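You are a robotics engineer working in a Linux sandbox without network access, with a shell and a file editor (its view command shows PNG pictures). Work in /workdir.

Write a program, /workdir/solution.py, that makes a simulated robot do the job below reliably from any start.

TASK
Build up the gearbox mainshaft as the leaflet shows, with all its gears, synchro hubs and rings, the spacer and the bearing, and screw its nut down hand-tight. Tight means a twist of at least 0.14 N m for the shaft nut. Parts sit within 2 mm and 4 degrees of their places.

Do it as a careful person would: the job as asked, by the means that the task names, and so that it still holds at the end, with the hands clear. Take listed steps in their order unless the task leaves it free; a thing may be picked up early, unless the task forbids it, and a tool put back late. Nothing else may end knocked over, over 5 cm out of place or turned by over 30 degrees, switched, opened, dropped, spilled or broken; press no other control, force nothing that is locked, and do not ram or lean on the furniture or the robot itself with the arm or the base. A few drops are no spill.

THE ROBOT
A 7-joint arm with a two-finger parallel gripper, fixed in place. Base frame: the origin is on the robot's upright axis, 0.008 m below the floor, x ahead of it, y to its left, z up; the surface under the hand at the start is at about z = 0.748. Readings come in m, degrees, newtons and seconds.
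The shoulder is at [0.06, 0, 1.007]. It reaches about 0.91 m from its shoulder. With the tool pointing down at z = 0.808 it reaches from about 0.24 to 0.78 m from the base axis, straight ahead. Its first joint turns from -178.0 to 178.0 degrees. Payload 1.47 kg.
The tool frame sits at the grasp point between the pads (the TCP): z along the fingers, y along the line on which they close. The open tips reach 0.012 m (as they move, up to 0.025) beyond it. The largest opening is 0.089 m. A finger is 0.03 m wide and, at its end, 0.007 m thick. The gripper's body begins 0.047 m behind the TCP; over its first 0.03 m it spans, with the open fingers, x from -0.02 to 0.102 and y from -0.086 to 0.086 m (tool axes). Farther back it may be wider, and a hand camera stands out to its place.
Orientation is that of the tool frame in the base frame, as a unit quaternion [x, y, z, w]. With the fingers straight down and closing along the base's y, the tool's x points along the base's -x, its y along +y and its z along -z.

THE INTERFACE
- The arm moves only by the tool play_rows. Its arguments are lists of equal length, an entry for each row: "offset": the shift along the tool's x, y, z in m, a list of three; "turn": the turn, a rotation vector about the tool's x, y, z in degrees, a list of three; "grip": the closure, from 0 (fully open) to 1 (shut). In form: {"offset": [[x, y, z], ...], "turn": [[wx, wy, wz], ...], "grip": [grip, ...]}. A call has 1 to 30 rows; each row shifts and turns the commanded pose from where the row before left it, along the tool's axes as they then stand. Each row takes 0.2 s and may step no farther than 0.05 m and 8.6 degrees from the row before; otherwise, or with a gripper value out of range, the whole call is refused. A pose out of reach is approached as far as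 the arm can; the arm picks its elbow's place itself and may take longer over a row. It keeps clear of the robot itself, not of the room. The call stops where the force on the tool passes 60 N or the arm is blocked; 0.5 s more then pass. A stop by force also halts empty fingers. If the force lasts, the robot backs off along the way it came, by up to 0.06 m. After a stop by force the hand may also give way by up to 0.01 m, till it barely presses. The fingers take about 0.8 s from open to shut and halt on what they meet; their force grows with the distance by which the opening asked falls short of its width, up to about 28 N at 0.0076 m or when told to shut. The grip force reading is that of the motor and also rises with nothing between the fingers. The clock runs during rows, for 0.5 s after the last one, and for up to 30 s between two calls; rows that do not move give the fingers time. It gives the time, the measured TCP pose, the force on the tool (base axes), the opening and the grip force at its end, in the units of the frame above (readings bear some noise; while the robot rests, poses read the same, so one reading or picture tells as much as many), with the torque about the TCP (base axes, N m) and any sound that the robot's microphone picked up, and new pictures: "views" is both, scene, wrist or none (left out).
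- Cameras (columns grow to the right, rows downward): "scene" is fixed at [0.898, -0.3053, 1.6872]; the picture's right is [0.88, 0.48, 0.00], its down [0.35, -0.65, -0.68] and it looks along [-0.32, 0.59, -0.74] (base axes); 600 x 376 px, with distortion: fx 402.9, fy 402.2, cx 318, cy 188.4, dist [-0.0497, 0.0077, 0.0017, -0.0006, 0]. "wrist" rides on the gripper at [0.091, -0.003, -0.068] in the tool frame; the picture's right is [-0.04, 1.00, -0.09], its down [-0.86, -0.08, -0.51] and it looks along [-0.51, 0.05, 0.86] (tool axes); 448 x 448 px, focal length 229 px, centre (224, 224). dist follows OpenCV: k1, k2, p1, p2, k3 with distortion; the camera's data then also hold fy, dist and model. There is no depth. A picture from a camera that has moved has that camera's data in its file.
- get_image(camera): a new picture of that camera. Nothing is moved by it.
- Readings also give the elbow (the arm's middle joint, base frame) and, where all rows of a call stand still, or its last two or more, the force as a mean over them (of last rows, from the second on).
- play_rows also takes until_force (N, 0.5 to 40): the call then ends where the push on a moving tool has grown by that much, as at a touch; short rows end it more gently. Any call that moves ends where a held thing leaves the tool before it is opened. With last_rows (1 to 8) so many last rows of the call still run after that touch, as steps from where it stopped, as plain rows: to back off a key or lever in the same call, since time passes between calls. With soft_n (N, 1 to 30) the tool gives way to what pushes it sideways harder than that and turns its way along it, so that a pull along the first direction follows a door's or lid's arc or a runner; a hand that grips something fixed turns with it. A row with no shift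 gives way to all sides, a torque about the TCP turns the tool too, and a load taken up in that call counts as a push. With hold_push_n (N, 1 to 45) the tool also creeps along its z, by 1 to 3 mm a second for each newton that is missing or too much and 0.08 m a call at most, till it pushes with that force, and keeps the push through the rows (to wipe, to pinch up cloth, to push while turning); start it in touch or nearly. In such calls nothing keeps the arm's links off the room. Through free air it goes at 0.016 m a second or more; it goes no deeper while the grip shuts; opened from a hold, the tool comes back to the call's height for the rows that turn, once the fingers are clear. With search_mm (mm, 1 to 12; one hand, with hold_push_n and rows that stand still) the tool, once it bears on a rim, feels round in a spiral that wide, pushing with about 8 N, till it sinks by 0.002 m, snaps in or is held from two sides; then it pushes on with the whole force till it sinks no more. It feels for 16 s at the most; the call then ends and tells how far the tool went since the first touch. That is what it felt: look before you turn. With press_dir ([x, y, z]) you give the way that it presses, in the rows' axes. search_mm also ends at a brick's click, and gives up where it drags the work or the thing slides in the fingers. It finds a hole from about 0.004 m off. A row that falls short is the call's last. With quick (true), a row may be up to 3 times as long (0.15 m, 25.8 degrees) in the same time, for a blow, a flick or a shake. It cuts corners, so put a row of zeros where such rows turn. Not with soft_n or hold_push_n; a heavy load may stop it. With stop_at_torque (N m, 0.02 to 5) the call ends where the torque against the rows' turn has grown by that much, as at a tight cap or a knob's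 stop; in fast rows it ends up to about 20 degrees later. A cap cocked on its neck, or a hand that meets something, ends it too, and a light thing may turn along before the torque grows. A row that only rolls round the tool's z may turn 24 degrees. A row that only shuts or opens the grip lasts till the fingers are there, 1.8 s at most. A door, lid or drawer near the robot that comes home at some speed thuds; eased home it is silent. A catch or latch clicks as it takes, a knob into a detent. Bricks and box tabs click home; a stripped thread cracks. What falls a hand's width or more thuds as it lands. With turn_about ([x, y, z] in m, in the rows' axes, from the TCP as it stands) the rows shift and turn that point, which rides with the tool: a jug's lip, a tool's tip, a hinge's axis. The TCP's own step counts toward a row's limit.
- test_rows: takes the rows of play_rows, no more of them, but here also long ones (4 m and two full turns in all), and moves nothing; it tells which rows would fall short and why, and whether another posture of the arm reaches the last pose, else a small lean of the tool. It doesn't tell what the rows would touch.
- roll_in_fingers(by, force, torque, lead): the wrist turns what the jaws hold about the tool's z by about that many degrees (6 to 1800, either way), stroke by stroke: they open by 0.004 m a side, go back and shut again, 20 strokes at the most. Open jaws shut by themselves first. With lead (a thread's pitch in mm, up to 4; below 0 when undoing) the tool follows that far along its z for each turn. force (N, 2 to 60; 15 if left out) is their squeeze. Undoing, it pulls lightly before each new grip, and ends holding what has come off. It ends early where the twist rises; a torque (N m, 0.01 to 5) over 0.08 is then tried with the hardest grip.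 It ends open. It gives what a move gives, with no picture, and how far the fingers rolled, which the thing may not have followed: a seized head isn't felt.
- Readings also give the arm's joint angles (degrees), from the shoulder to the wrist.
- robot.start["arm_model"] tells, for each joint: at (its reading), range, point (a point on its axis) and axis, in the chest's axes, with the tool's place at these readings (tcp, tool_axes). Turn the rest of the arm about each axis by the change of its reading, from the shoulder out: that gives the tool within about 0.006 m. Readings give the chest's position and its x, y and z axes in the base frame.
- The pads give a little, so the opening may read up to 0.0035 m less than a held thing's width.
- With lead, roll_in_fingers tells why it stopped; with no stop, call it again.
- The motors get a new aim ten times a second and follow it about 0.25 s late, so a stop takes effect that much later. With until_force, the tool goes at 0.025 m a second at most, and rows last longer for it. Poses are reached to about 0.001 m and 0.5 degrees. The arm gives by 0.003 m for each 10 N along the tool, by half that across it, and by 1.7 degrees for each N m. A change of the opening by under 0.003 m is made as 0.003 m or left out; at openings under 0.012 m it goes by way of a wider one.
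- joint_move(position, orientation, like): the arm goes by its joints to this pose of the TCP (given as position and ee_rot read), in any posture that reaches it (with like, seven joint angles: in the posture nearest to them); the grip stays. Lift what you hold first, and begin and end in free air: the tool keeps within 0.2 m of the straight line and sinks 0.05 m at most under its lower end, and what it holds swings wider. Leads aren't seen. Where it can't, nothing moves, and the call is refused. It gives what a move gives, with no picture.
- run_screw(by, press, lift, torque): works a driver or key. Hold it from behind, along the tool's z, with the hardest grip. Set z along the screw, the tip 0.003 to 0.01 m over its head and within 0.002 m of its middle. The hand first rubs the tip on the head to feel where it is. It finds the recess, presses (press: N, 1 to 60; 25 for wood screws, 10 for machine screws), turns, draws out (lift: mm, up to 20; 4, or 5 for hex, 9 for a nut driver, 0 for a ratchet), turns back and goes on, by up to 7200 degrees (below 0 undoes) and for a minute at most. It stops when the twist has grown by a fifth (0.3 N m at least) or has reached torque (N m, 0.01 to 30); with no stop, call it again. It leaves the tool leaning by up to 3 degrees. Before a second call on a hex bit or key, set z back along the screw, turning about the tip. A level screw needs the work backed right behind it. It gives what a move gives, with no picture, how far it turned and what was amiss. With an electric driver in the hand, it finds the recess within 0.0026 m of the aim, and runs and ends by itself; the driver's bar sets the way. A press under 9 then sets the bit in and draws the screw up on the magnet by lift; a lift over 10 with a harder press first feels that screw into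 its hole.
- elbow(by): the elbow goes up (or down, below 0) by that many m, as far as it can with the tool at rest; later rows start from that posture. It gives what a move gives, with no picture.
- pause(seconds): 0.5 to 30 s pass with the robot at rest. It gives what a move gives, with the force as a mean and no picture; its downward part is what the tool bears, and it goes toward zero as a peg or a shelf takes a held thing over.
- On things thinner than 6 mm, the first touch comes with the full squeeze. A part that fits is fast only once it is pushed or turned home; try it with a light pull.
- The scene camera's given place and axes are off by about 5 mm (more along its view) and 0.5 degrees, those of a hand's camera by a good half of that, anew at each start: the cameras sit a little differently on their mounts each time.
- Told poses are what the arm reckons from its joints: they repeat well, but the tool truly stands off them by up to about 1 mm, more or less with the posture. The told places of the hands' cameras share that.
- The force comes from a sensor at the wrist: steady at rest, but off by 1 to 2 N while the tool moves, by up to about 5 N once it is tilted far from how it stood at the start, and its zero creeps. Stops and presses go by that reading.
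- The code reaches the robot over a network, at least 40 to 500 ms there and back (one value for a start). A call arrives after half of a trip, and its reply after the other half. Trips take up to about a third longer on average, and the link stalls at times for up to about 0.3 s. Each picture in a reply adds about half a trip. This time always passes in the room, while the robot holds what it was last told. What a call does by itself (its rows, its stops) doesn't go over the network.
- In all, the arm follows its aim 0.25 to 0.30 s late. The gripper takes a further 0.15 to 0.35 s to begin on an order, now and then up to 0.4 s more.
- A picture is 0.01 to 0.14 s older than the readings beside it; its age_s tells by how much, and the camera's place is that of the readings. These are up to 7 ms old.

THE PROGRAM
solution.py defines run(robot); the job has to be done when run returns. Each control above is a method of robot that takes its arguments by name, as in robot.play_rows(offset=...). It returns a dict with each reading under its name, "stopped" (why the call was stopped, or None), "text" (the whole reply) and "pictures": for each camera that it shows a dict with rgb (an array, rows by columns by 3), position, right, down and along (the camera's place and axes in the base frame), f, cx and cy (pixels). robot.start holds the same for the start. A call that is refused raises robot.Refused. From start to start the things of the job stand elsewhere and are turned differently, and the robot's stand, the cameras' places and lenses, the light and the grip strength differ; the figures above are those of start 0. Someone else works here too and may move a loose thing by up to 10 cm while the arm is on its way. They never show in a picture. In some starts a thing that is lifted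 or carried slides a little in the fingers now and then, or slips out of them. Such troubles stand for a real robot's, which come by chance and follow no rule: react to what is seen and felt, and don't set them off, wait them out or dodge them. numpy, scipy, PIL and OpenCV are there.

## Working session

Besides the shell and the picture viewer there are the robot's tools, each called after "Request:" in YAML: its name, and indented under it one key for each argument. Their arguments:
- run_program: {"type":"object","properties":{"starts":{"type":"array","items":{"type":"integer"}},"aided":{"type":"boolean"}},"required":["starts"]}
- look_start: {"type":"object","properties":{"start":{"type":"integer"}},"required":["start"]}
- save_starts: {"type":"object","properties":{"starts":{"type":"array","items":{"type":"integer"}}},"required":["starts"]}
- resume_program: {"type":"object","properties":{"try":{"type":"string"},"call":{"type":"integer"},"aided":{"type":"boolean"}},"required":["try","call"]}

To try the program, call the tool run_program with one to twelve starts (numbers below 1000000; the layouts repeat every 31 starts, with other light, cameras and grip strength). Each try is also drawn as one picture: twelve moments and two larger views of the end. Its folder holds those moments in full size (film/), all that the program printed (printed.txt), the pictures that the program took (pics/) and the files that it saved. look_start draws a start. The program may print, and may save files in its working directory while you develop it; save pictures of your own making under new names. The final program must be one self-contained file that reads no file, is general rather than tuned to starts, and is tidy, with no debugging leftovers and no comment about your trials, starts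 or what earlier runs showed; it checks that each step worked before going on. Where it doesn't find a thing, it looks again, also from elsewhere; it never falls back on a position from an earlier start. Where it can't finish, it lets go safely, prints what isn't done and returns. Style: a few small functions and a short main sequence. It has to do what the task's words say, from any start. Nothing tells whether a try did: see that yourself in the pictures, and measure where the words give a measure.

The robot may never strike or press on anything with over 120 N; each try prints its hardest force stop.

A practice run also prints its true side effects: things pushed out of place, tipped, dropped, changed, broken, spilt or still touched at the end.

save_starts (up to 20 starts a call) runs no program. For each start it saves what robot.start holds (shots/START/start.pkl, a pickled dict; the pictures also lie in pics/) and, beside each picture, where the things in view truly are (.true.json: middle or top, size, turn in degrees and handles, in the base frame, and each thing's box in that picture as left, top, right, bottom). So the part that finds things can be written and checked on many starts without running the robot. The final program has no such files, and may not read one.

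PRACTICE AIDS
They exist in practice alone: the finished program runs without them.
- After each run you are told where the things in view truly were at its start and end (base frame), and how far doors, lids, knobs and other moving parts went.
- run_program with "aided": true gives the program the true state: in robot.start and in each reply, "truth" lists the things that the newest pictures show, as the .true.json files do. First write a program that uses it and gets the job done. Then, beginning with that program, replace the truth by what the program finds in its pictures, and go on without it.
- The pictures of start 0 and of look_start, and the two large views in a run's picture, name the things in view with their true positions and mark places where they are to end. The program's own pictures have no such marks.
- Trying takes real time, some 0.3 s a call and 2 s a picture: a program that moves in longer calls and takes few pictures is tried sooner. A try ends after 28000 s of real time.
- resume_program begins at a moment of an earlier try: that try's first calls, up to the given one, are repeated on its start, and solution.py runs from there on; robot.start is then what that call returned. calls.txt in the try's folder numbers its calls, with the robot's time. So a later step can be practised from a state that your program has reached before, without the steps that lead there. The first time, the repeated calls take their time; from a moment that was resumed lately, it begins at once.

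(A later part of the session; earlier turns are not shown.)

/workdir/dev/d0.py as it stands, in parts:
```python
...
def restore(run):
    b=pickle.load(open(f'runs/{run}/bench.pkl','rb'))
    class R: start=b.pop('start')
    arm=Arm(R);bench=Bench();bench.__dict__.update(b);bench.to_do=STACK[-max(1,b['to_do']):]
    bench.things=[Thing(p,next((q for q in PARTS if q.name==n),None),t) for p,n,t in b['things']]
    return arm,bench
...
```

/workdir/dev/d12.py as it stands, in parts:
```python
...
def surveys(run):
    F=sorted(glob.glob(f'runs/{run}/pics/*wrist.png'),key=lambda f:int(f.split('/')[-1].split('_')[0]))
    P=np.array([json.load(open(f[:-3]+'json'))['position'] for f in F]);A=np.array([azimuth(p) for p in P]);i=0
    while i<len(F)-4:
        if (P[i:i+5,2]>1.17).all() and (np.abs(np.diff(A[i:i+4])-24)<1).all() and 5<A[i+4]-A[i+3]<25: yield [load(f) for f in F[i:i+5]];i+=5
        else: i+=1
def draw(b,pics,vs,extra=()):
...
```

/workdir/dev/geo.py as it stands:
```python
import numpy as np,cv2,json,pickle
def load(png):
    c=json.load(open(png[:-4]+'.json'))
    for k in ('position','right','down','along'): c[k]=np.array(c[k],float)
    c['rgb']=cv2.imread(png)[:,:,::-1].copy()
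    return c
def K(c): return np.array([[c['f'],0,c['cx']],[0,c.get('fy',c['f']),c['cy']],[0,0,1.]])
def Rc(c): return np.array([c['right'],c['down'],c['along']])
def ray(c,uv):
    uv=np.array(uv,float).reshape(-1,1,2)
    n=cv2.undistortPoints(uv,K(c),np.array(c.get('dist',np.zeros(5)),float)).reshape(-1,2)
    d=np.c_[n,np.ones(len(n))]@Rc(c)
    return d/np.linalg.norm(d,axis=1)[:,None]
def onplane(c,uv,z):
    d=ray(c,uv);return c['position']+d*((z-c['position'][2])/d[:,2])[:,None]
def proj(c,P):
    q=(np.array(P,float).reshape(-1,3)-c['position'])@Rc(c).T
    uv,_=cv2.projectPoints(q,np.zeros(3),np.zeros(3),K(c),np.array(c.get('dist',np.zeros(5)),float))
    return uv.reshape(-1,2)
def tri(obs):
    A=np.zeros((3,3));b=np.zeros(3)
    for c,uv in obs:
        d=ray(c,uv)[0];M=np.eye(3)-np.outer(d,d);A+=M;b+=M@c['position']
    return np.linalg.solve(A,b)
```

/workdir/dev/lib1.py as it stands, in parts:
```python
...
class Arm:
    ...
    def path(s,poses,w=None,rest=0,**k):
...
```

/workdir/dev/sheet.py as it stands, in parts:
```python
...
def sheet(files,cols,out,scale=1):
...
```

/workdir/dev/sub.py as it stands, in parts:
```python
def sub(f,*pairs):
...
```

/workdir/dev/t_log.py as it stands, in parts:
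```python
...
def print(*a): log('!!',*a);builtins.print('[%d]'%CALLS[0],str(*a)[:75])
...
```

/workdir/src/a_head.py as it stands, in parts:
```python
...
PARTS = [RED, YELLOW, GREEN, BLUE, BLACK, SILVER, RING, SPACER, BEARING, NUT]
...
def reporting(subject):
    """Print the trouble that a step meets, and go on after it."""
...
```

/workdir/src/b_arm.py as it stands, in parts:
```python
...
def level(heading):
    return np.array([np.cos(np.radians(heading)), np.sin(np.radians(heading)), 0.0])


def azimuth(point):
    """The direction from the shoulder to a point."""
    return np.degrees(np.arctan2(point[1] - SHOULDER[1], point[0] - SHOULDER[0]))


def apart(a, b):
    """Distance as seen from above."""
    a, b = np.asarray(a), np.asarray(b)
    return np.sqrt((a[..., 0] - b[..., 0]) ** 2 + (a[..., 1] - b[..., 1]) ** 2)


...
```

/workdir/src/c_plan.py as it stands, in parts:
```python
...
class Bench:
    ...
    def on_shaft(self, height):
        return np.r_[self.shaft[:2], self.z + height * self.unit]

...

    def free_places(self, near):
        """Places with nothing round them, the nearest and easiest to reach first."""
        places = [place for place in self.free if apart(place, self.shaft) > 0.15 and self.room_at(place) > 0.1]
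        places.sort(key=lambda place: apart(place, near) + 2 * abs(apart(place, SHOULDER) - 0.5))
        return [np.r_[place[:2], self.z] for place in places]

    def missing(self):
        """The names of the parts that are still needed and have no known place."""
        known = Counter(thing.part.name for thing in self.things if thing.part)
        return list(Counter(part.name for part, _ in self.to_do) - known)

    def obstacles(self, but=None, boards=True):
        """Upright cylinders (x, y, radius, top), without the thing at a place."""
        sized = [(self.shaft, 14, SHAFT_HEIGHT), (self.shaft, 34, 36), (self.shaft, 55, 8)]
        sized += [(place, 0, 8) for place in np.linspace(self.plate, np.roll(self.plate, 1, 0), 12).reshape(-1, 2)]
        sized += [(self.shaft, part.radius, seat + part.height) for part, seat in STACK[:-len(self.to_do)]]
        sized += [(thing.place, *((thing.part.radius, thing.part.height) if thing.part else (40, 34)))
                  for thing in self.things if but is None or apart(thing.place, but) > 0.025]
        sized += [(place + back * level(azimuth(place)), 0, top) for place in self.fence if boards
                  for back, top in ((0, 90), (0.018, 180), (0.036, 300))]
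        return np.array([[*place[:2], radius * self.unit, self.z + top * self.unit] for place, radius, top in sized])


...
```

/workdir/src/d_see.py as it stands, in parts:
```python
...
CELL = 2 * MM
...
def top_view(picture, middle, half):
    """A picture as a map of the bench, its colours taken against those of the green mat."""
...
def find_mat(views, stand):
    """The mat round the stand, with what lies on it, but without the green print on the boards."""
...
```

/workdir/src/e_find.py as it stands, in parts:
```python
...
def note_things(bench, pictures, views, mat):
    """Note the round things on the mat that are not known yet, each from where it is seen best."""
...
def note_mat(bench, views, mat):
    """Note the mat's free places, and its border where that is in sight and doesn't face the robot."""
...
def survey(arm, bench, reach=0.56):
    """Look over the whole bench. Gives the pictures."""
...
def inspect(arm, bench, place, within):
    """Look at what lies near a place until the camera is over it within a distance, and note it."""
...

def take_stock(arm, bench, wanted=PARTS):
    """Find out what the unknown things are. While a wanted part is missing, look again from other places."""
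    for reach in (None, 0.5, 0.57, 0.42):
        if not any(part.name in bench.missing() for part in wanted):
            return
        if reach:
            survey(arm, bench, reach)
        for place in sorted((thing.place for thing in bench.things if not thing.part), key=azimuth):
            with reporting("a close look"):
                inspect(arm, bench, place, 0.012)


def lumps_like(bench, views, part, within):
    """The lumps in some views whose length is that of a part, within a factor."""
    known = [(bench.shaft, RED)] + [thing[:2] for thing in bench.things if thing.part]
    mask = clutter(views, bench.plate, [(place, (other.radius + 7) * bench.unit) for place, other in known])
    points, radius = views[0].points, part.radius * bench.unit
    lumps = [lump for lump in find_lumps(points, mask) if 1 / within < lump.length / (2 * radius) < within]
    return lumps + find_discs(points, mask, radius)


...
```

Request:
run_program:
  starts: [274,280,281,282,283,284,287,288,291,292,293,294]

```text
start 274: the program ran to its end; ended at 1242 s after 469 calls; force stops 0; side effects: none; picture: runs/040_start274/film.png
truly, at the start (base frame, m): red ringed gear middle [0.417, 0.571, 0.762], turned -71.0 degrees; synchro ring middle [0.257, 0.264, 0.754], turned -101.0 degrees; black synchro hub middle [0.381, -0.11, 0.76], turned 110.0 degrees; synchro ring middle [0.539, 0.327, 0.754], turned 24.0 degrees; yellow ringed gear middle [0.474, -0.09, 0.766], turned -99.0 degrees; spacer collar middle [0.329, 0.133, 0.754], turned -151.0 degrees; green ringed gear middle [0.555, 0.214, 0.761], turned -97.0 degrees; synchro ring middle [0.372, 0.025, 0.754], turned 67.0 degrees; silver synchro hub middle [0.265, 0.556, 0.76], turned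 179.0 degrees; synchro ring middle [0.448, -0.01, 0.754], turned -134.0 degrees; blue ringed gear middle [0.561, 0.066, 0.761], turned -120.0 degrees; ball bearing middle [0.405, 0.459, 0.756], turned -66.0 degrees; shaft nut middle [0.294, 0.453, 0.756], turned 158.0 degrees
truly, at the end (base frame, m): red ringed gear middle [0.38, 0.292, 0.798], turned -72.0 degrees; yellow ringed gear middle [0.38, 0.293, 0.85], turned -148.0 degrees; green ringed gear middle [0.379, 0.293, 0.889], turned -61.0 degrees; silver synchro hub middle [0.379, 0.293, 0.913], turned 160.0 degrees; synchro ring middle [0.379, 0.293, 0.925], turned 26.0 degrees; blue ringed gear middle [0.38, 0.293, 0.937], turned -144.0 degrees; ball bearing middle [0.379, 0.293, 0.956], turned -44.0 degrees; shaft nut middle [0.379, 0.293, 0.971], turned -36.0 degrees
[469] The mainshaft is built up and its nut is tight.

start 280: the program ran to its end; ended at 1192 s after 513 calls; force stops 0; side effects: none; picture: runs/040_start280/film.png
truly, at the start (base frame, m): red ringed gear middle [0.762, 0.071, 0.757], turned -171.0 degrees; synchro ring middle [0.286, 0.745, 0.749], turned -115.0 degrees; black synchro hub middle [0.244, 0.56, 0.755], turned 45.0 degrees; synchro ring middle [0.023, 0.626, 0.749], turned 9.0 degrees; yellow ringed gear middle [0.367, 0.231, 0.761], turned -37.0 degrees; spacer collar middle [0.346, 0.343, 0.749], turned -108.0 degrees; green ringed gear middle [0.252, 0.412, 0.756], turned 129.0 degrees; synchro ring middle [0.522, 0.175, 0.749], turned -89.0 degrees; silver synchro hub middle [0.396, 0.568, 0.755], turned -48.0 degrees; synchro ring middle [0.658, 0.19, 0.749], turned 134.0 degrees; blue ringed gear middle [0.636, -0.02, 0.756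], turned 127.0 degrees; ball bearing middle [0.456, 0.097, 0.751], turned 57.0 degrees; shaft nut middle [0.6, 0.263, 0.751], turned 25.0 degrees
truly, at the end (base frame, m): red ringed gear middle [0.438, 0.353, 0.792], turned -125.0 degrees; yellow ringed gear middle [0.437, 0.353, 0.842], turned -100.0 degrees; green ringed gear middle [0.437, 0.353, 0.88], turned -163.0 degrees; silver synchro hub middle [0.437, 0.353, 0.903], turned -50.0 degrees; synchro ring middle [0.438, 0.353, 0.914], turned 145.0 degrees; blue ringed gear middle [0.437, 0.353, 0.925], turned 147.0 degrees; ball bearing middle [0.437, 0.353, 0.944], turned -160.0 degrees; shaft nut middle [0.437, 0.353, 0.959], turned 172.0 degrees
[191] black hub: the jaws missed it
[513] The mainshaft is built up and its nut is tight.

start 281: the program ran to its end; ended at 1441 s after 555 calls; force stops 0; side effects: none; picture: runs/040_start281/film.png
truly, at the start (base frame, m): red ringed gear middle [0.661, 0.123, 0.752], turned 14.0 degrees; synchro ring middle [0.289, 0.448, 0.744], turned -101.0 degrees; black synchro hub middle [0.146, 0.396, 0.75], turned -126.0 degrees; synchro ring middle [0.73, 0.027, 0.744], turned 106.0 degrees; yellow ringed gear middle [0.568, 0.363, 0.757], turned 19.0 degrees; spacer collar middle [0.185, 0.333, 0.744], turned -73.0 degrees; green ringed gear middle [0.334, 0.166, 0.752], turned 143.0 degrees; synchro ring middle [0.273, 0.263, 0.744], turned -34.0 degrees; silver synchro hub middle [0.413, 0.074, 0.75], turned 45.0 degrees; synchro ring middle [0.007, 0.543, 0.744], turned 75.0 degrees; blue ringed gear middle [0.19, 0.549, 0.752], turned 146.0 degrees; ball bearing middle [0.435, 0.219, 0.746], turned 92.0 degrees; shaft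 nut middle [0.454, 0.424, 0.746], turned -95.0 degrees
truly, at the end (base frame, m): red ringed gear middle [0.348, 0.362, 0.791], turned 33.0 degrees; synchro ring middle [0.348, 0.363, 0.829], turned -47.0 degrees; black synchro hub middle [0.348, 0.363, 0.817], turned -107.0 degrees; synchro ring middle [0.348, 0.363, 0.927], turned 169.0 degrees; yellow ringed gear middle [0.348, 0.363, 0.847], turned 24.0 degrees; green ringed gear middle [0.348, 0.363, 0.889], turned 78.0 degrees; synchro ring middle [0.348, 0.363, 0.9], turned -59.0 degrees; silver synchro hub middle [0.348, 0.363, 0.914], turned 10.0 degrees; synchro ring middle [0.349, 0.363, 0.803], turned 3.0 degrees; blue ringed gear middle [0.348, 0.363, 0.939], turned 155.0 degrees; ball bearing middle [0.348, 0.363, 0.96], turned 20.0 degrees; shaft nut middle [0.348, 0.363, 0.976], turned -97.0 degrees
[505] shaft nut: stopped in row 4: the held thing left the tool; the commanded po
[555] The mainshaft is built up and its nut is tight.

start 282: the program ran to its end; ended at 1568 s after 690 calls; force stops 0; side effects: none; picture: runs/040_start282/film.png
truly, at the start (base frame, m): red ringed gear middle [0.816, 0.094, 0.753], turned -14.0 degrees; synchro ring middle [0.332, 0.334, 0.745], turned 48.0 degrees; black synchro hub middle [0.47, 0.168, 0.751], turned -6.0 degrees; synchro ring middle [0.804, -0.146, 0.745], turned 66.0 degrees; yellow ringed gear middle [0.656, 0.012, 0.757], turned 111.0 degrees; spacer collar middle [0.42, 0.371, 0.745], turned -145.0 degrees; green ringed gear middle [0.3, 0.535, 0.752], turned 166.0 degrees; synchro ring middle [0.509, 0.012, 0.745], turned -130.0 degrees; silver synchro hub middle [0.417, 0.287, 0.751], turned -163.0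 degrees; synchro ring middle [0.7, -0.102, 0.745], turned -162.0 degrees; blue ringed gear middle [0.232, 0.665, 0.752], turned -93.0 degrees; ball bearing middle [0.419, 0.5, 0.747], turned 51.0 degrees; shaft nut middle [0.554, 0.105, 0.747], turned -122.0 degrees
truly, at the end (base frame, m): red ringed gear middle [0.546, 0.261, 0.79], turned -18.0 degrees; synchro ring middle [0.546, 0.262, 0.919], turned 125.0 degrees; yellow ringed gear middle [0.546, 0.262, 0.843], turned 156.0 degrees; green ringed gear middle [0.546, 0.262, 0.883], turned 160.0 degrees; silver synchro hub middle [0.546, 0.262, 0.907], turned -175.0 degrees; blue ringed gear middle [0.546, 0.261, 0.931], turned -131.0 degrees; ball bearing middle [0.546, 0.262, 0.951], turned 13.0 degrees; shaft nut middle [0.546, 0.262, 0.966], turned 40.0 degrees
[181] red gear: stopped in row 5: the held thing left the tool; the commanded pos
[264] black hub: stopped in row 2: the held thing left the tool; the commanded po
[364] synchro ring: stopped in row 6: the held thing left the tool; the commanded
[531] silver hub: stopped in row 4: the held thing left the tool; the commanded p
[690] The mainshaft is built up and its nut is tight.

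start 283: the program ran to its end; ended at 1196 s after 489 calls; force stops 0; side effects: none; picture: runs/040_start283/film.png
truly, at the start (base frame, m): red ringed gear middle [0.708, 0.06, 0.755], turned 162.0 degrees; synchro ring middle [0.611, 0.394, 0.748], turned 31.0 degrees; black synchro hub middle [0.381, 0.642, 0.754], turned -111.0 degrees; synchro ring middle [0.563, 0.285, 0.748], turned 41.0 degrees; yellow ringed gear middle [0.334, 0.443, 0.759], turned 28.0 degrees; spacer collar middle [0.834, 0.157, 0.748], turned 98.0 degrees; green ringed gear middle [0.7, 0.235, 0.755], turned 144.0 degrees; synchro ring middle [0.709, 0.43, 0.748], turned -125.0 degrees; silver synchro hub middle [0.202, 0.537, 0.754], turned -35.0 degrees; synchro ring middle [0.206, 0.662, 0.748], turned 82.0 degrees; blue ringed gear middle [0.426, 0.297, 0.755], turned -172.0 degrees; ball bearing middle [0.515, 0.2, 0.75], turned 30.0 degrees; shaft nut middle [0.248, 0.757, 0.75], turned 133.0 degrees
truly, at the end (base frame, m): red ringed gear middle [0.486, 0.402, 0.789], turned -152.0 degrees; synchro ring middle [0.487, 0.402, 0.909], turned 32.0 degrees; yellow ringed gear middle [0.487, 0.401, 0.838], turned 76.0 degrees; green ringed gear middle [0.487, 0.402, 0.876], turned 179.0 degrees; silver synchro hub middle [0.486, 0.402, 0.898], turned -104.0 degrees; blue ringed gear middle [0.486, 0.402, 0.92], turned 137.0 degrees; ball bearing middle [0.487, 0.402, 0.938], turned -5.0 degrees; shaft nut middle [0.486, 0.402, 0.952], turned 16.0 degrees
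[489] The mainshaft is built up and its nut is tight.

start 284: the program ran to its end; ended at 1251 s after 493 calls; force stops 0; side effects: none; picture: runs/040_start284/film.png
truly, at the start (base frame, m): red ringed gear middle [0.467, 0.516, 0.763], turned -4.0 degrees; synchro ring middle [0.591, 0.075, 0.755], turned -102.0 degrees; black synchro hub middle [0.468, 0.17, 0.761], turned 164.0 degrees; synchro ring middle [0.544, 0.419, 0.755], turned -153.0 degrees; yellow ringed gear middle [0.634, 0.18, 0.767], turned -170.0 degrees; spacer collar middle [0.461, 0.347, 0.755], turned -57.0 degrees; green ringed gear middle [0.329, 0.319, 0.762], turned -48.0 degrees; synchro ring middle [0.09, 0.693, 0.755], turned 12.0 degrees; silver synchro hub middle [0.076, 0.56, 0.761], turned 97.0 degrees; synchro ring middle [0.415, 0.239, 0.755], turned -82.0 degrees; blue ringed gear middle [0.533, 0.294, 0.762], turned -122.0 degrees; ball bearing middle [-0.062, 0.64, 0.757], turned 142.0 degrees; shaft nut middle [0.162, 0.484, 0.757], turned 63.0 degrees
truly, at the end (base frame, m): red ringed gear middle [0.328, 0.459, 0.8], turned 6.0 degrees; synchro ring middle [0.328, 0.46, 0.931], turned -90.0 degrees; yellow ringed gear middle [0.328, 0.459, 0.854], turned -98.0 degrees; green ringed gear middle [0.328, 0.459, 0.894], turned -118.0 degrees; silver synchro hub middle [0.328, 0.459, 0.919], turned 25.0 degrees; blue ringed gear middle [0.328, 0.459, 0.943], turned -63.0 degrees; ball bearing middle [0.328, 0.459, 0.963], turned 107.0 degrees; shaft nut middle [0.328, 0.459, 0.979], turned -85.0 degrees
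[456] press_bearing: stopped in row 1: the held thing left the tool; the commande
[493] The mainshaft is built up and its nut is tight.

start 287: the program ran to its end; ended at 1207 s after 475 calls; force stops 0; side effects: none; picture: runs/040_start287/film.png
truly, at the start (base frame, m): red ringed gear middle [0.768, 0.051, 0.761], turned -166.0 degrees; synchro ring middle [0.302, 0.345, 0.754], turned 20.0 degrees; black synchro hub middle [0.57, 0.158, 0.759], turned -83.0 degrees; synchro ring middle [0.626, 0.245, 0.754], turned -166.0 degrees; yellow ringed gear middle [0.412, 0.202, 0.765], turned -142.0 degrees; spacer collar middle [0.305, 0.443, 0.754], turned 95.0 degrees; green ringed gear middle [0.675, -0.064, 0.761], turned -139.0 degrees; synchro ring middle [0.739, 0.204, 0.754], turned -142.0 degrees; silver synchro hub middle [0.584, 0.319, 0.759], turned 8.0 degrees; synchro ring middle [0.705, 0.131, 0.754], turned 151.0 degrees; blue ringed gear middle [0.166, 0.591, 0.761], turned -74.0 degrees; ball bearing middle [0.391, 0.383, 0.756], turned -143.0 degrees; shaft nut middle [0.33, 0.561, 0.756], turned 25.0 degrees
truly, at the end (base frame, m): red ringed gear middle [0.484, 0.301, 0.795], turned -152.0 degrees; black synchro hub middle [0.484, 0.301, 0.817], turned -116.0 degrees; yellow ringed gear middle [0.484, 0.301, 0.843], turned -81.0 degrees; green ringed gear middle [0.484, 0.301, 0.88], turned -108.0 degrees; silver synchro hub middle [0.484, 0.301, 0.902], turned 4.0 degrees; synchro ring middle [0.484, 0.301, 0.913], turned 170.0 degrees; blue ringed gear middle [0.484, 0.301, 0.923], turned -135.0 degrees; ball bearing middle [0.484, 0.301, 0.942], turned -100.0 degrees; shaft nut middle [0.484, 0.301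, 0.956], turned -78.0 degrees
[475] The mainshaft is built up and its nut is tight.

start 288: the program ran to its end; ended at 1178 s after 485 calls; force stops 0; side effects: none; picture: runs/040_start288/film.png
truly, at the start (base frame, m): red ringed gear middle [0.642, 0.446, 0.753], turned -63.0 degrees; synchro ring middle [0.394, 0.298, 0.745], turned -126.0 degrees; black synchro hub middle [0.317, 0.678, 0.751], turned 104.0 degrees; synchro ring middle [0.591, 0.354, 0.745], turned 57.0 degrees; yellow ringed gear middle [0.713, 0.192, 0.757], turned 154.0 degrees; spacer collar middle [0.162, 0.63, 0.745], turned 76.0 degrees; green ringed gear middle [0.36, 0.398, 0.753], turned -59.0 degrees; synchro ring middle [0.558, 0.264, 0.745], turned -3.0 degrees; silver synchro hub middle [0.803, 0.298, 0.751], turned 159.0 degrees; synchro ring middle [0.474, 0.311, 0.745], turned -163.0 degrees; blue ringed gear middle [0.516, 0.522, 0.753], turned -61.0 degrees; ball bearing middle [0.668, 0.312, 0.747], turned -127.0 degrees; shaft nut middle [0.168, 0.566, 0.747], turned -87.0 degrees
truly, at the end (base frame, m): red ringed gear middle [0.502, 0.415, 0.79], turned -45.0 degrees; yellow ringed gear middle [0.502, 0.415, 0.844], turned -161.0 degrees; green ringed gear middle [0.502, 0.415, 0.885], turned -44.0 degrees; synchro ring middle [0.502, 0.415, 0.922], turned -21.0 degrees; silver synchro hub middle [0.502, 0.415, 0.909], turned -157.0 degrees; blue ringed gear middle [0.502, 0.415, 0.934], turned -55.0 degrees; ball bearing middle [0.502, 0.415, 0.954], turned -96.0 degrees; shaft nut middle [0.502, 0.415, 0.97], turned -126.0 degrees
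[485] The mainshaft is built up and its nut is tight.

start 291: the program ran to its end; ended at 1345 s after 513 calls; force stops 0; side effects: none; picture: runs/040_start291/film.png
truly, at the start (base frame, m): red ringed gear middle [0.615, -0.267, 0.759], turned 45.0 degrees; synchro ring middle [0.424, 0.009, 0.751], turned 153.0 degrees; black synchro hub middle [0.673, 0.13, 0.757], turned -154.0 degrees; synchro ring middle [0.228, 0.478, 0.751], turned 87.0 degrees; yellow ringed gear middle [0.224, 0.351, 0.763], turned -89.0 degrees; spacer collar middle [0.18, 0.288, 0.751], turned 127.0 degrees; green ringed gear middle [0.322, 0.259, 0.758], turned 178.0 degrees; synchro ring middle [0.496, 0.315, 0.751], turned -179.0 degrees; silver synchro hub middle [0.327, 0.407, 0.757], turned -103.0 degrees; synchro ring middle [0.614, 0.191, 0.751], turned 73.0 degrees; blue ringed gear middle [0.378, 0.094, 0.758], turned 54.0 degrees; ball bearing middle [0.471, -0.071, 0.753], turned -76.0 degrees; shaft nut middle [0.659, -0.011, 0.753], turned -175.0 degrees
truly, at the end (base frame, m): red ringed gear middle [0.44, 0.215, 0.796], turned 84.0 degrees; synchro ring middle [0.441, 0.216, 0.925], turned 66.0 degrees; yellow ringed gear middle [0.44, 0.216, 0.849], turned -15.0 degrees; green ringed gear middle [0.44, 0.216, 0.889], turned -150.0 degrees; silver synchro hub middle [0.44, 0.215, 0.913], turned -59.0 degrees; blue ringed gear middle [0.44, 0.216, 0.937], turned -17.0 degrees; ball bearing middle [0.44, 0.215, 0.957], turned 79.0 degrees; shaft nut middle [0.44, 0.215, 0.972], turned -103.0 degrees
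[512] The mainshaft is built up and its nut is tight.

start 292: the program ran to its end; ended at 1658 s after 754 calls; force stops 0; side effects: none; picture: runs/040_start292/film.png
truly, at the start (base frame, m): red ringed gear middle [0.531, -0.178, 0.747], turned 90.0 degrees; synchro ring middle [0.637, -0.24, 0.739], turned 173.0 degrees; black synchro hub middle [0.499, 0.305, 0.745], turned -91.0 degrees; synchro ring middle [0.38, 0.548, 0.739], turned -111.0 degrees; yellow ringed gear middle [0.621, 0.496, 0.751], turned -117.0 degrees; spacer collar middle [0.389, 0.398, 0.739], turned 133.0 degrees; green ringed gear middle [0.713, 0.098, 0.746], turned -106.0 degrees; synchro ring middle [0.48, -0.076, 0.739], turned -163.0 degrees; silver synchro hub middle [0.565, -0.059, 0.745], turned 163.0 degrees; synchro ring middle [0.668, -0.007, 0.739], turned -81.0 degrees; blue ringed gear middle [0.487, 0.028, 0.746], turned -125.0 degrees; ball bearing middle [0.445, 0.114, 0.741], turned 130.0 degrees; shaft nut middle [0.832, -0.08, 0.741], turned -178.0 degrees
truly, at the end (base frame, m): red ringed gear middle [0.575, 0.113, 0.782], turned 178.0 degrees; synchro ring middle [0.576, 0.114, 0.906], turned -164.0 degrees; yellow ringed gear middle [0.575, 0.113, 0.833], turned -172.0 degrees; green ringed gear middle [0.575, 0.113, 0.871], turned -102.0 degrees; silver synchro hub middle [0.575, 0.113, 0.894], turned 162.0 degrees; blue ringed gear middle [0.575, 0.113, 0.917], turned 134.0 degrees; ball bearing middle [0.575, 0.113, 0.936], turned -173.0 degrees; shaft nut middle [0.575, 0.113, 0.951], turned 154.0 degrees
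[189] black hub: stopped in row 10: the held thing left the tool; the commanded p
[417] silver hub: stopped in row 4: the held thing left the tool; the commanded p
[521] blue gear: stopped in row 16: the held thing left the tool; the commanded p
[564] blue gear: stopped in row 4: the held thing left the tool; the commanded po
[630] ball bearing: stopped in row 4: the held thing left the tool; the commanded
[693] press_bearing: stopped in row 1: the held thing left the tool; the commande
[754] The mainshaft is built up and its nut is tight.

start 293: the program ran to its end; ended at 1520 s after 604 calls; force stops 0; side effects: none; picture: runs/040_start293/film.png
truly, at the start (base frame, m): red ringed gear middle [0.428, 0.326, 0.76], turned -149.0 degrees; synchro ring middle [0.405, 0.424, 0.751], turned 74.0 degrees; black synchro hub middle [0.246, 0.506, 0.758], turned -89.0 degrees; synchro ring middle [0.699, 0.055, 0.751], turned 29.0 degrees; yellow ringed gear middle [0.694, -0.2, 0.764], turned 93.0 degrees; spacer collar middle [0.224, 0.402, 0.751], turned 44.0 degrees; green ringed gear middle [0.594, 0.294, 0.759], turned 164.0 degrees; synchro ring middle [0.872, -0.034, 0.751], turned 79.0 degrees; silver synchro hub middle [0.608, -0.078, 0.758], turned -80.0 degrees; synchro ring middle [0.479, 0.044, 0.751], turned -88.0 degrees; blue ringed gear middle [0.674, 0.194, 0.759], turned -175.0 degrees; ball bearing middle [0.568, 0.408, 0.754], turned -41.0 degrees; shaft nut middle [0.421, 0.108, 0.754], turned -72.0 degrees
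truly, at the end (base frame, m): red ringed gear middle [0.549, 0.181, 0.799], turned -115.0 degrees; yellow ringed gear middle [0.55, 0.18, 0.855], turned 138.0 degrees; green ringed gear middle [0.55, 0.18, 0.897], turned -142.0 degrees; synchro ring middle [0.549, 0.181, 0.935], turned 88.0 degrees; silver synchro hub middle [0.549, 0.18, 0.923], turned -55.0 degrees; blue ringed gear middle [0.549, 0.18, 0.948], turned 174.0 degrees; ball bearing middle [0.55, 0.181, 0.969], turned -60.0 degrees; shaft nut middle [0.549, 0.18, 0.985], turned -66.0 degrees
[155] red gear: stopped in row 2: the held thing left the tool; the commanded pos
[240] synchro ring: stopped in row 4: the held thing left the tool; the commanded
[360] green gear: it does not sit right in the fingers
[473] synchro ring: stopped in row 13: the held thing left the tool; the commande
[604] The mainshaft is built up and its nut is tight.

start 294: the program ran to its end; ended at 1187 s after 499 calls; force stops 0; side effects: none; picture: runs/040_start294/film.png
truly, at the start (base frame, m): red ringed gear middle [0.531, 0.443, 0.749], turned 76.0 degrees; synchro ring middle [0.367, 0.337, 0.741], turned -17.0 degrees; black synchro hub middle [0.544, -0.216, 0.747], turned -43.0 degrees; synchro ring middle [0.373, 0.158, 0.741], turned 41.0 degrees; yellow ringed gear middle [0.563, 0.349, 0.754], turned 119.0 degrees; spacer collar middle [0.59, -0.099, 0.741], turned 169.0 degrees; green ringed gear middle [0.407, 0.606, 0.749], turned -31.0 degrees; synchro ring middle [0.323, 0.632, 0.741], turned -53.0 degrees; silver synchro hub middle [0.501, 0.03, 0.747], turned -32.0 degrees; synchro ring middle [0.662, -0.096, 0.741], turned -166.0 degrees; blue ringed gear middle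 [0.357, 0.469, 0.749], turned 173.0 degrees; ball bearing middle [0.437, -0.11, 0.743], turned 52.0 degrees; shaft nut middle [0.645, 0.126, 0.743], turned -80.0 degrees
truly, at the end (base frame, m): red ringed gear middle [0.513, 0.208, 0.788], turned 61.0 degrees; yellow ringed gear middle [0.514, 0.208, 0.844], turned 122.0 degrees; green ringed gear middle [0.514, 0.208, 0.886], turned -93.0 degrees; silver synchro hub middle [0.513, 0.208, 0.912], turned -80.0 degrees; synchro ring middle [0.514, 0.209, 0.925], turned -115.0 degrees; blue ringed gear middle [0.513, 0.208, 0.937], turned 103.0 degrees; ball bearing middle [0.514, 0.208, 0.958], turned -153.0 degrees; shaft nut middle [0.513, 0.208, 0.974], turned -112.0 degrees
[499] The mainshaft is built up and its nut is tight.
```

```bash
cd /workdir; ls runs/040_start294/film; cat > dev/moved.py <<'E'
import glob,sys,cv2,numpy as np
S=cv2.SIFT_create(contrastThreshold=.02);n=0
for r in sorted(sum([glob.glob(f'runs/{p}_*') for p in sys.argv[1:]],[])):
    F=sorted(glob.glob(r+'/film/*.png'));I=[cv2.imread(f,0) for f in F];I=[i for i in I if i.shape==I[0].shape];n+=1
    (k0,d0),(k1,d1)=[S.detectAndCompute(cv2.resize(i,None,fx=2,fy=2),None) for i in (I[0],I[-1])]
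    M=[a for a,b in cv2.BFMatcher().knnMatch(d0,d1,2) if a.distance<.7*b.distance]
    a=np.array([k0[m.queryIdx].pt for m in M])/2;b=np.array([k1[m.trainIdx].pt for m in M])/2;d=np.linalg.norm(a-b,axis=1);mv=d>1.5
    if mv.sum()>4:
        inl=cv2.estimateAffine2D(a[mv],b[mv],ransacReprojThreshold=1.5)[1].ravel()>0
        if inl.sum()>9: print(r,'moved features',inl.sum(),'by px %.1f'%np.median(d[mv][inl]),'at',np.median(a[mv][inl],0).round())
print(n,'runs')
E
python3 dev/moved.py 032 033 035 036 037 038 039 040
```

```text
00_0s.png
01_39s.png
02_77s.png
03_121s.png
04_177s.png
05_247s.png
06_395s.png
07_551s.png
08_722s.png
09_844s.png
10_988s.png
11_1187s.png
runs/032_start171 moved features 104 by px 3.7 at [303. 128.]
runs/033_start24 moved features 187 by px 4.7 at [288.  63.]
runs/033_start26 moved features 11 by px 41.9 at [291.  72.]
runs/033_start31 moved features 146 by px 30.4 at [464. 204.]
runs/035_start37 moved features 256 by px 2.7 at [245.  62.]
runs/035_start43 moved features 64 by px 8.6 at [203. 119.]
runs/036_start223 moved features 89 by px 9.0 at [285. 144.]
runs/037_start229 moved features 266 by px 10.5 at [141. 188.]
runs/038_start2021 moved features 111 by px 55.0 at [407. 101.]
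runs/038_start4507 moved features 10 by px 14.3 at [312.  96.]
runs/038_start5131 moved features 12 by px 20.7 at [346.  76.]
92 runs
```

```bash
cd /workdir && cat > dev/d16.py <<'E'
from d12 import *
out=[]
for run in sys.argv[1:]:
    F=sorted(glob.glob(f'runs/{run}/film/*.png'));a,b_=cv2.imread(F[0],0),cv2.imread(F[-1],0)
    out.append(cv2.resize(np.dstack([b_,b_,a]),(500,400)))
    try: arm,b=restore(run)
    except Exception: out.append(out[-1]*0);continue
    old=b.fence;pics=next(surveys(run));b.things=[];b.fence=[]
    vs=[top_view(p,b.on_shaft(0),.75) for p in pics];m=find_mat(vs,b.shaft);note_things(b,pics,vs,m);note_mat(b,vs,m);b.free=[];b.things=[]
    im=draw(b,pics,vs,old)
    for f in glob.glob(f'runs/{run}/pics/*wrist.json'):
        p=json.load(open(f))['position']
        if p[2]<1.15: cv2.circle(im,tuple(np.int32((np.array(p[:2])-vs[0].points[0,0,:2])/CELL*[1,-1]+[0,750]).tolist()),8,(0,255,255),2)
    out.append(cv2.resize(im[:600],(500,400)))
sheet(out,4,'dev/s2.png',.75)
E
python3 dev/d16.py 037_start229 033_start31 035_start43 033_start24 038_start4507 038_start5131
```

```text
(no output)
```

View /workdir/dev/s2.png

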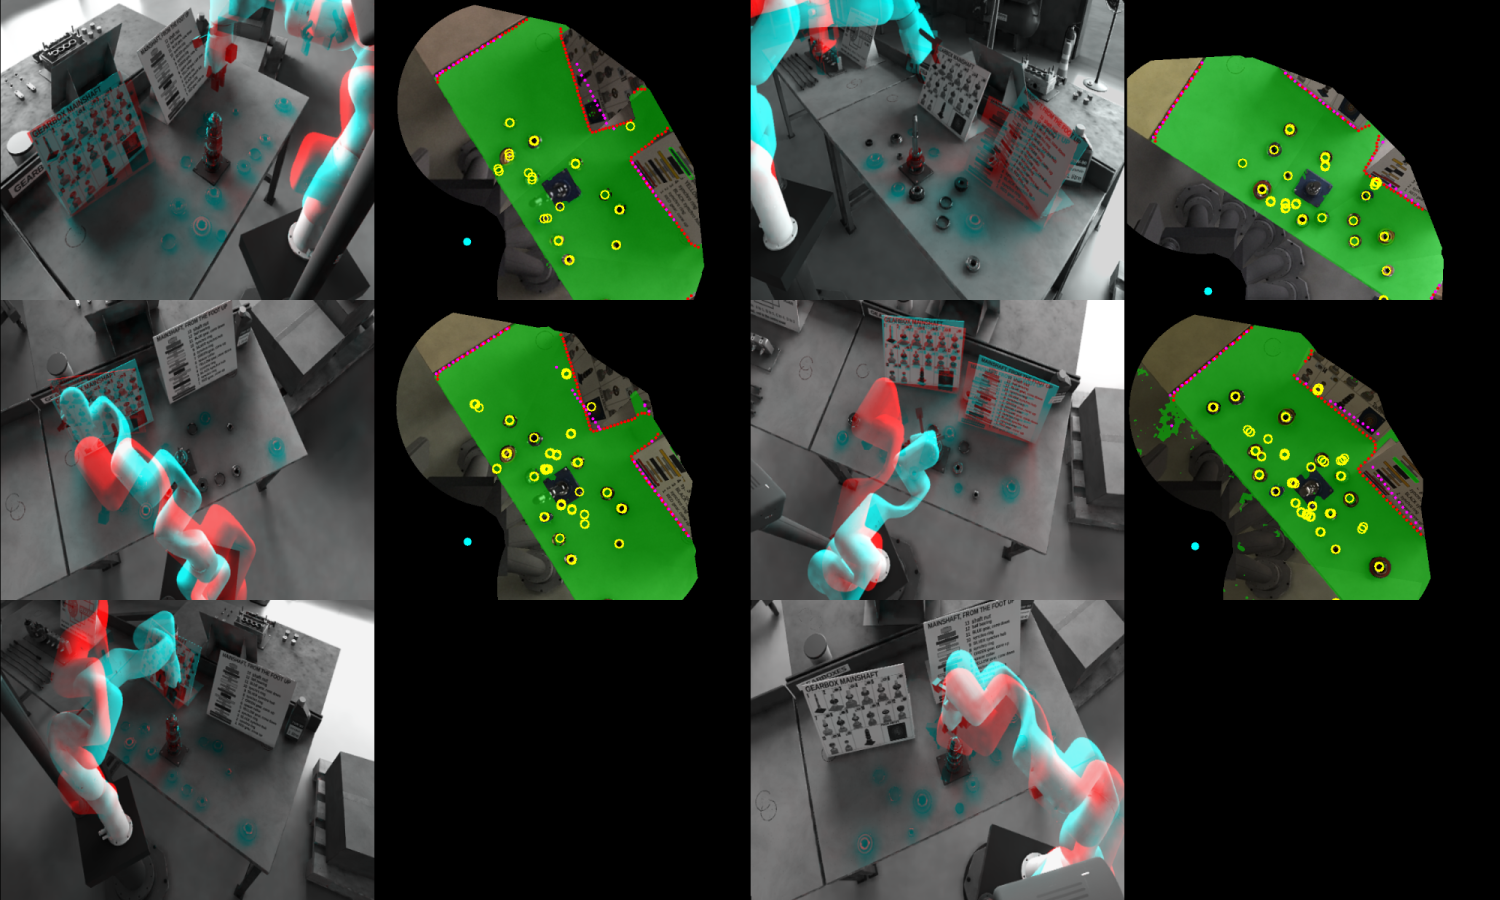

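```bash
cd /workdir && python3 - <<'E'
import sys;sys.path.insert(0,'dev')
from sub import sub
sub('src/c_plan.py',("""        sized += [(place + back * level(azimuth(place)), 0, top) for place in self.fence if boards
                  for back, top in ((0, 90), (0.018, 180), (0.036, 300))]
""","""        sized += [(place + back * level(azimuth(place)), radius, top) for place in self.fence if boards
                  for back, radius, top in ((0, 0, 90), (0.018, 0, 180), (0.036, 0, 300), (0.09, 25, 300))]
"""),
("    def free_places(",'''    def by_fence(self, place):
        return any(apart(place, post) < 0.07 for post in self.fence)

    def free_places('''))
sub('src/e_find.py',(("def take_stock","def lumps_like"),'''def take_stock(arm, bench, wanted=PARTS):
    """Look at unknown things, those by the boards last, and again from elsewhere, until no wanted part is missing."""
    def complete():
        return not any(part.name in bench.missing() for part in wanted)

    for reach in (None, 0.5, 0.57, 0.42):
        if reach and not complete():
            survey(arm, bench, reach)
        unknown = [thing.place for thing in bench.things if not thing.part]
        for place in sorted(unknown, key=lambda place: (bench.by_fence(place), azimuth(place))):
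            if complete():
                return
            with reporting("a close look"):
                inspect(arm, bench, place, 0.012)


'''))
E
sh dev/final.sh
```

```text
unused: set() lines 1189 long []
```

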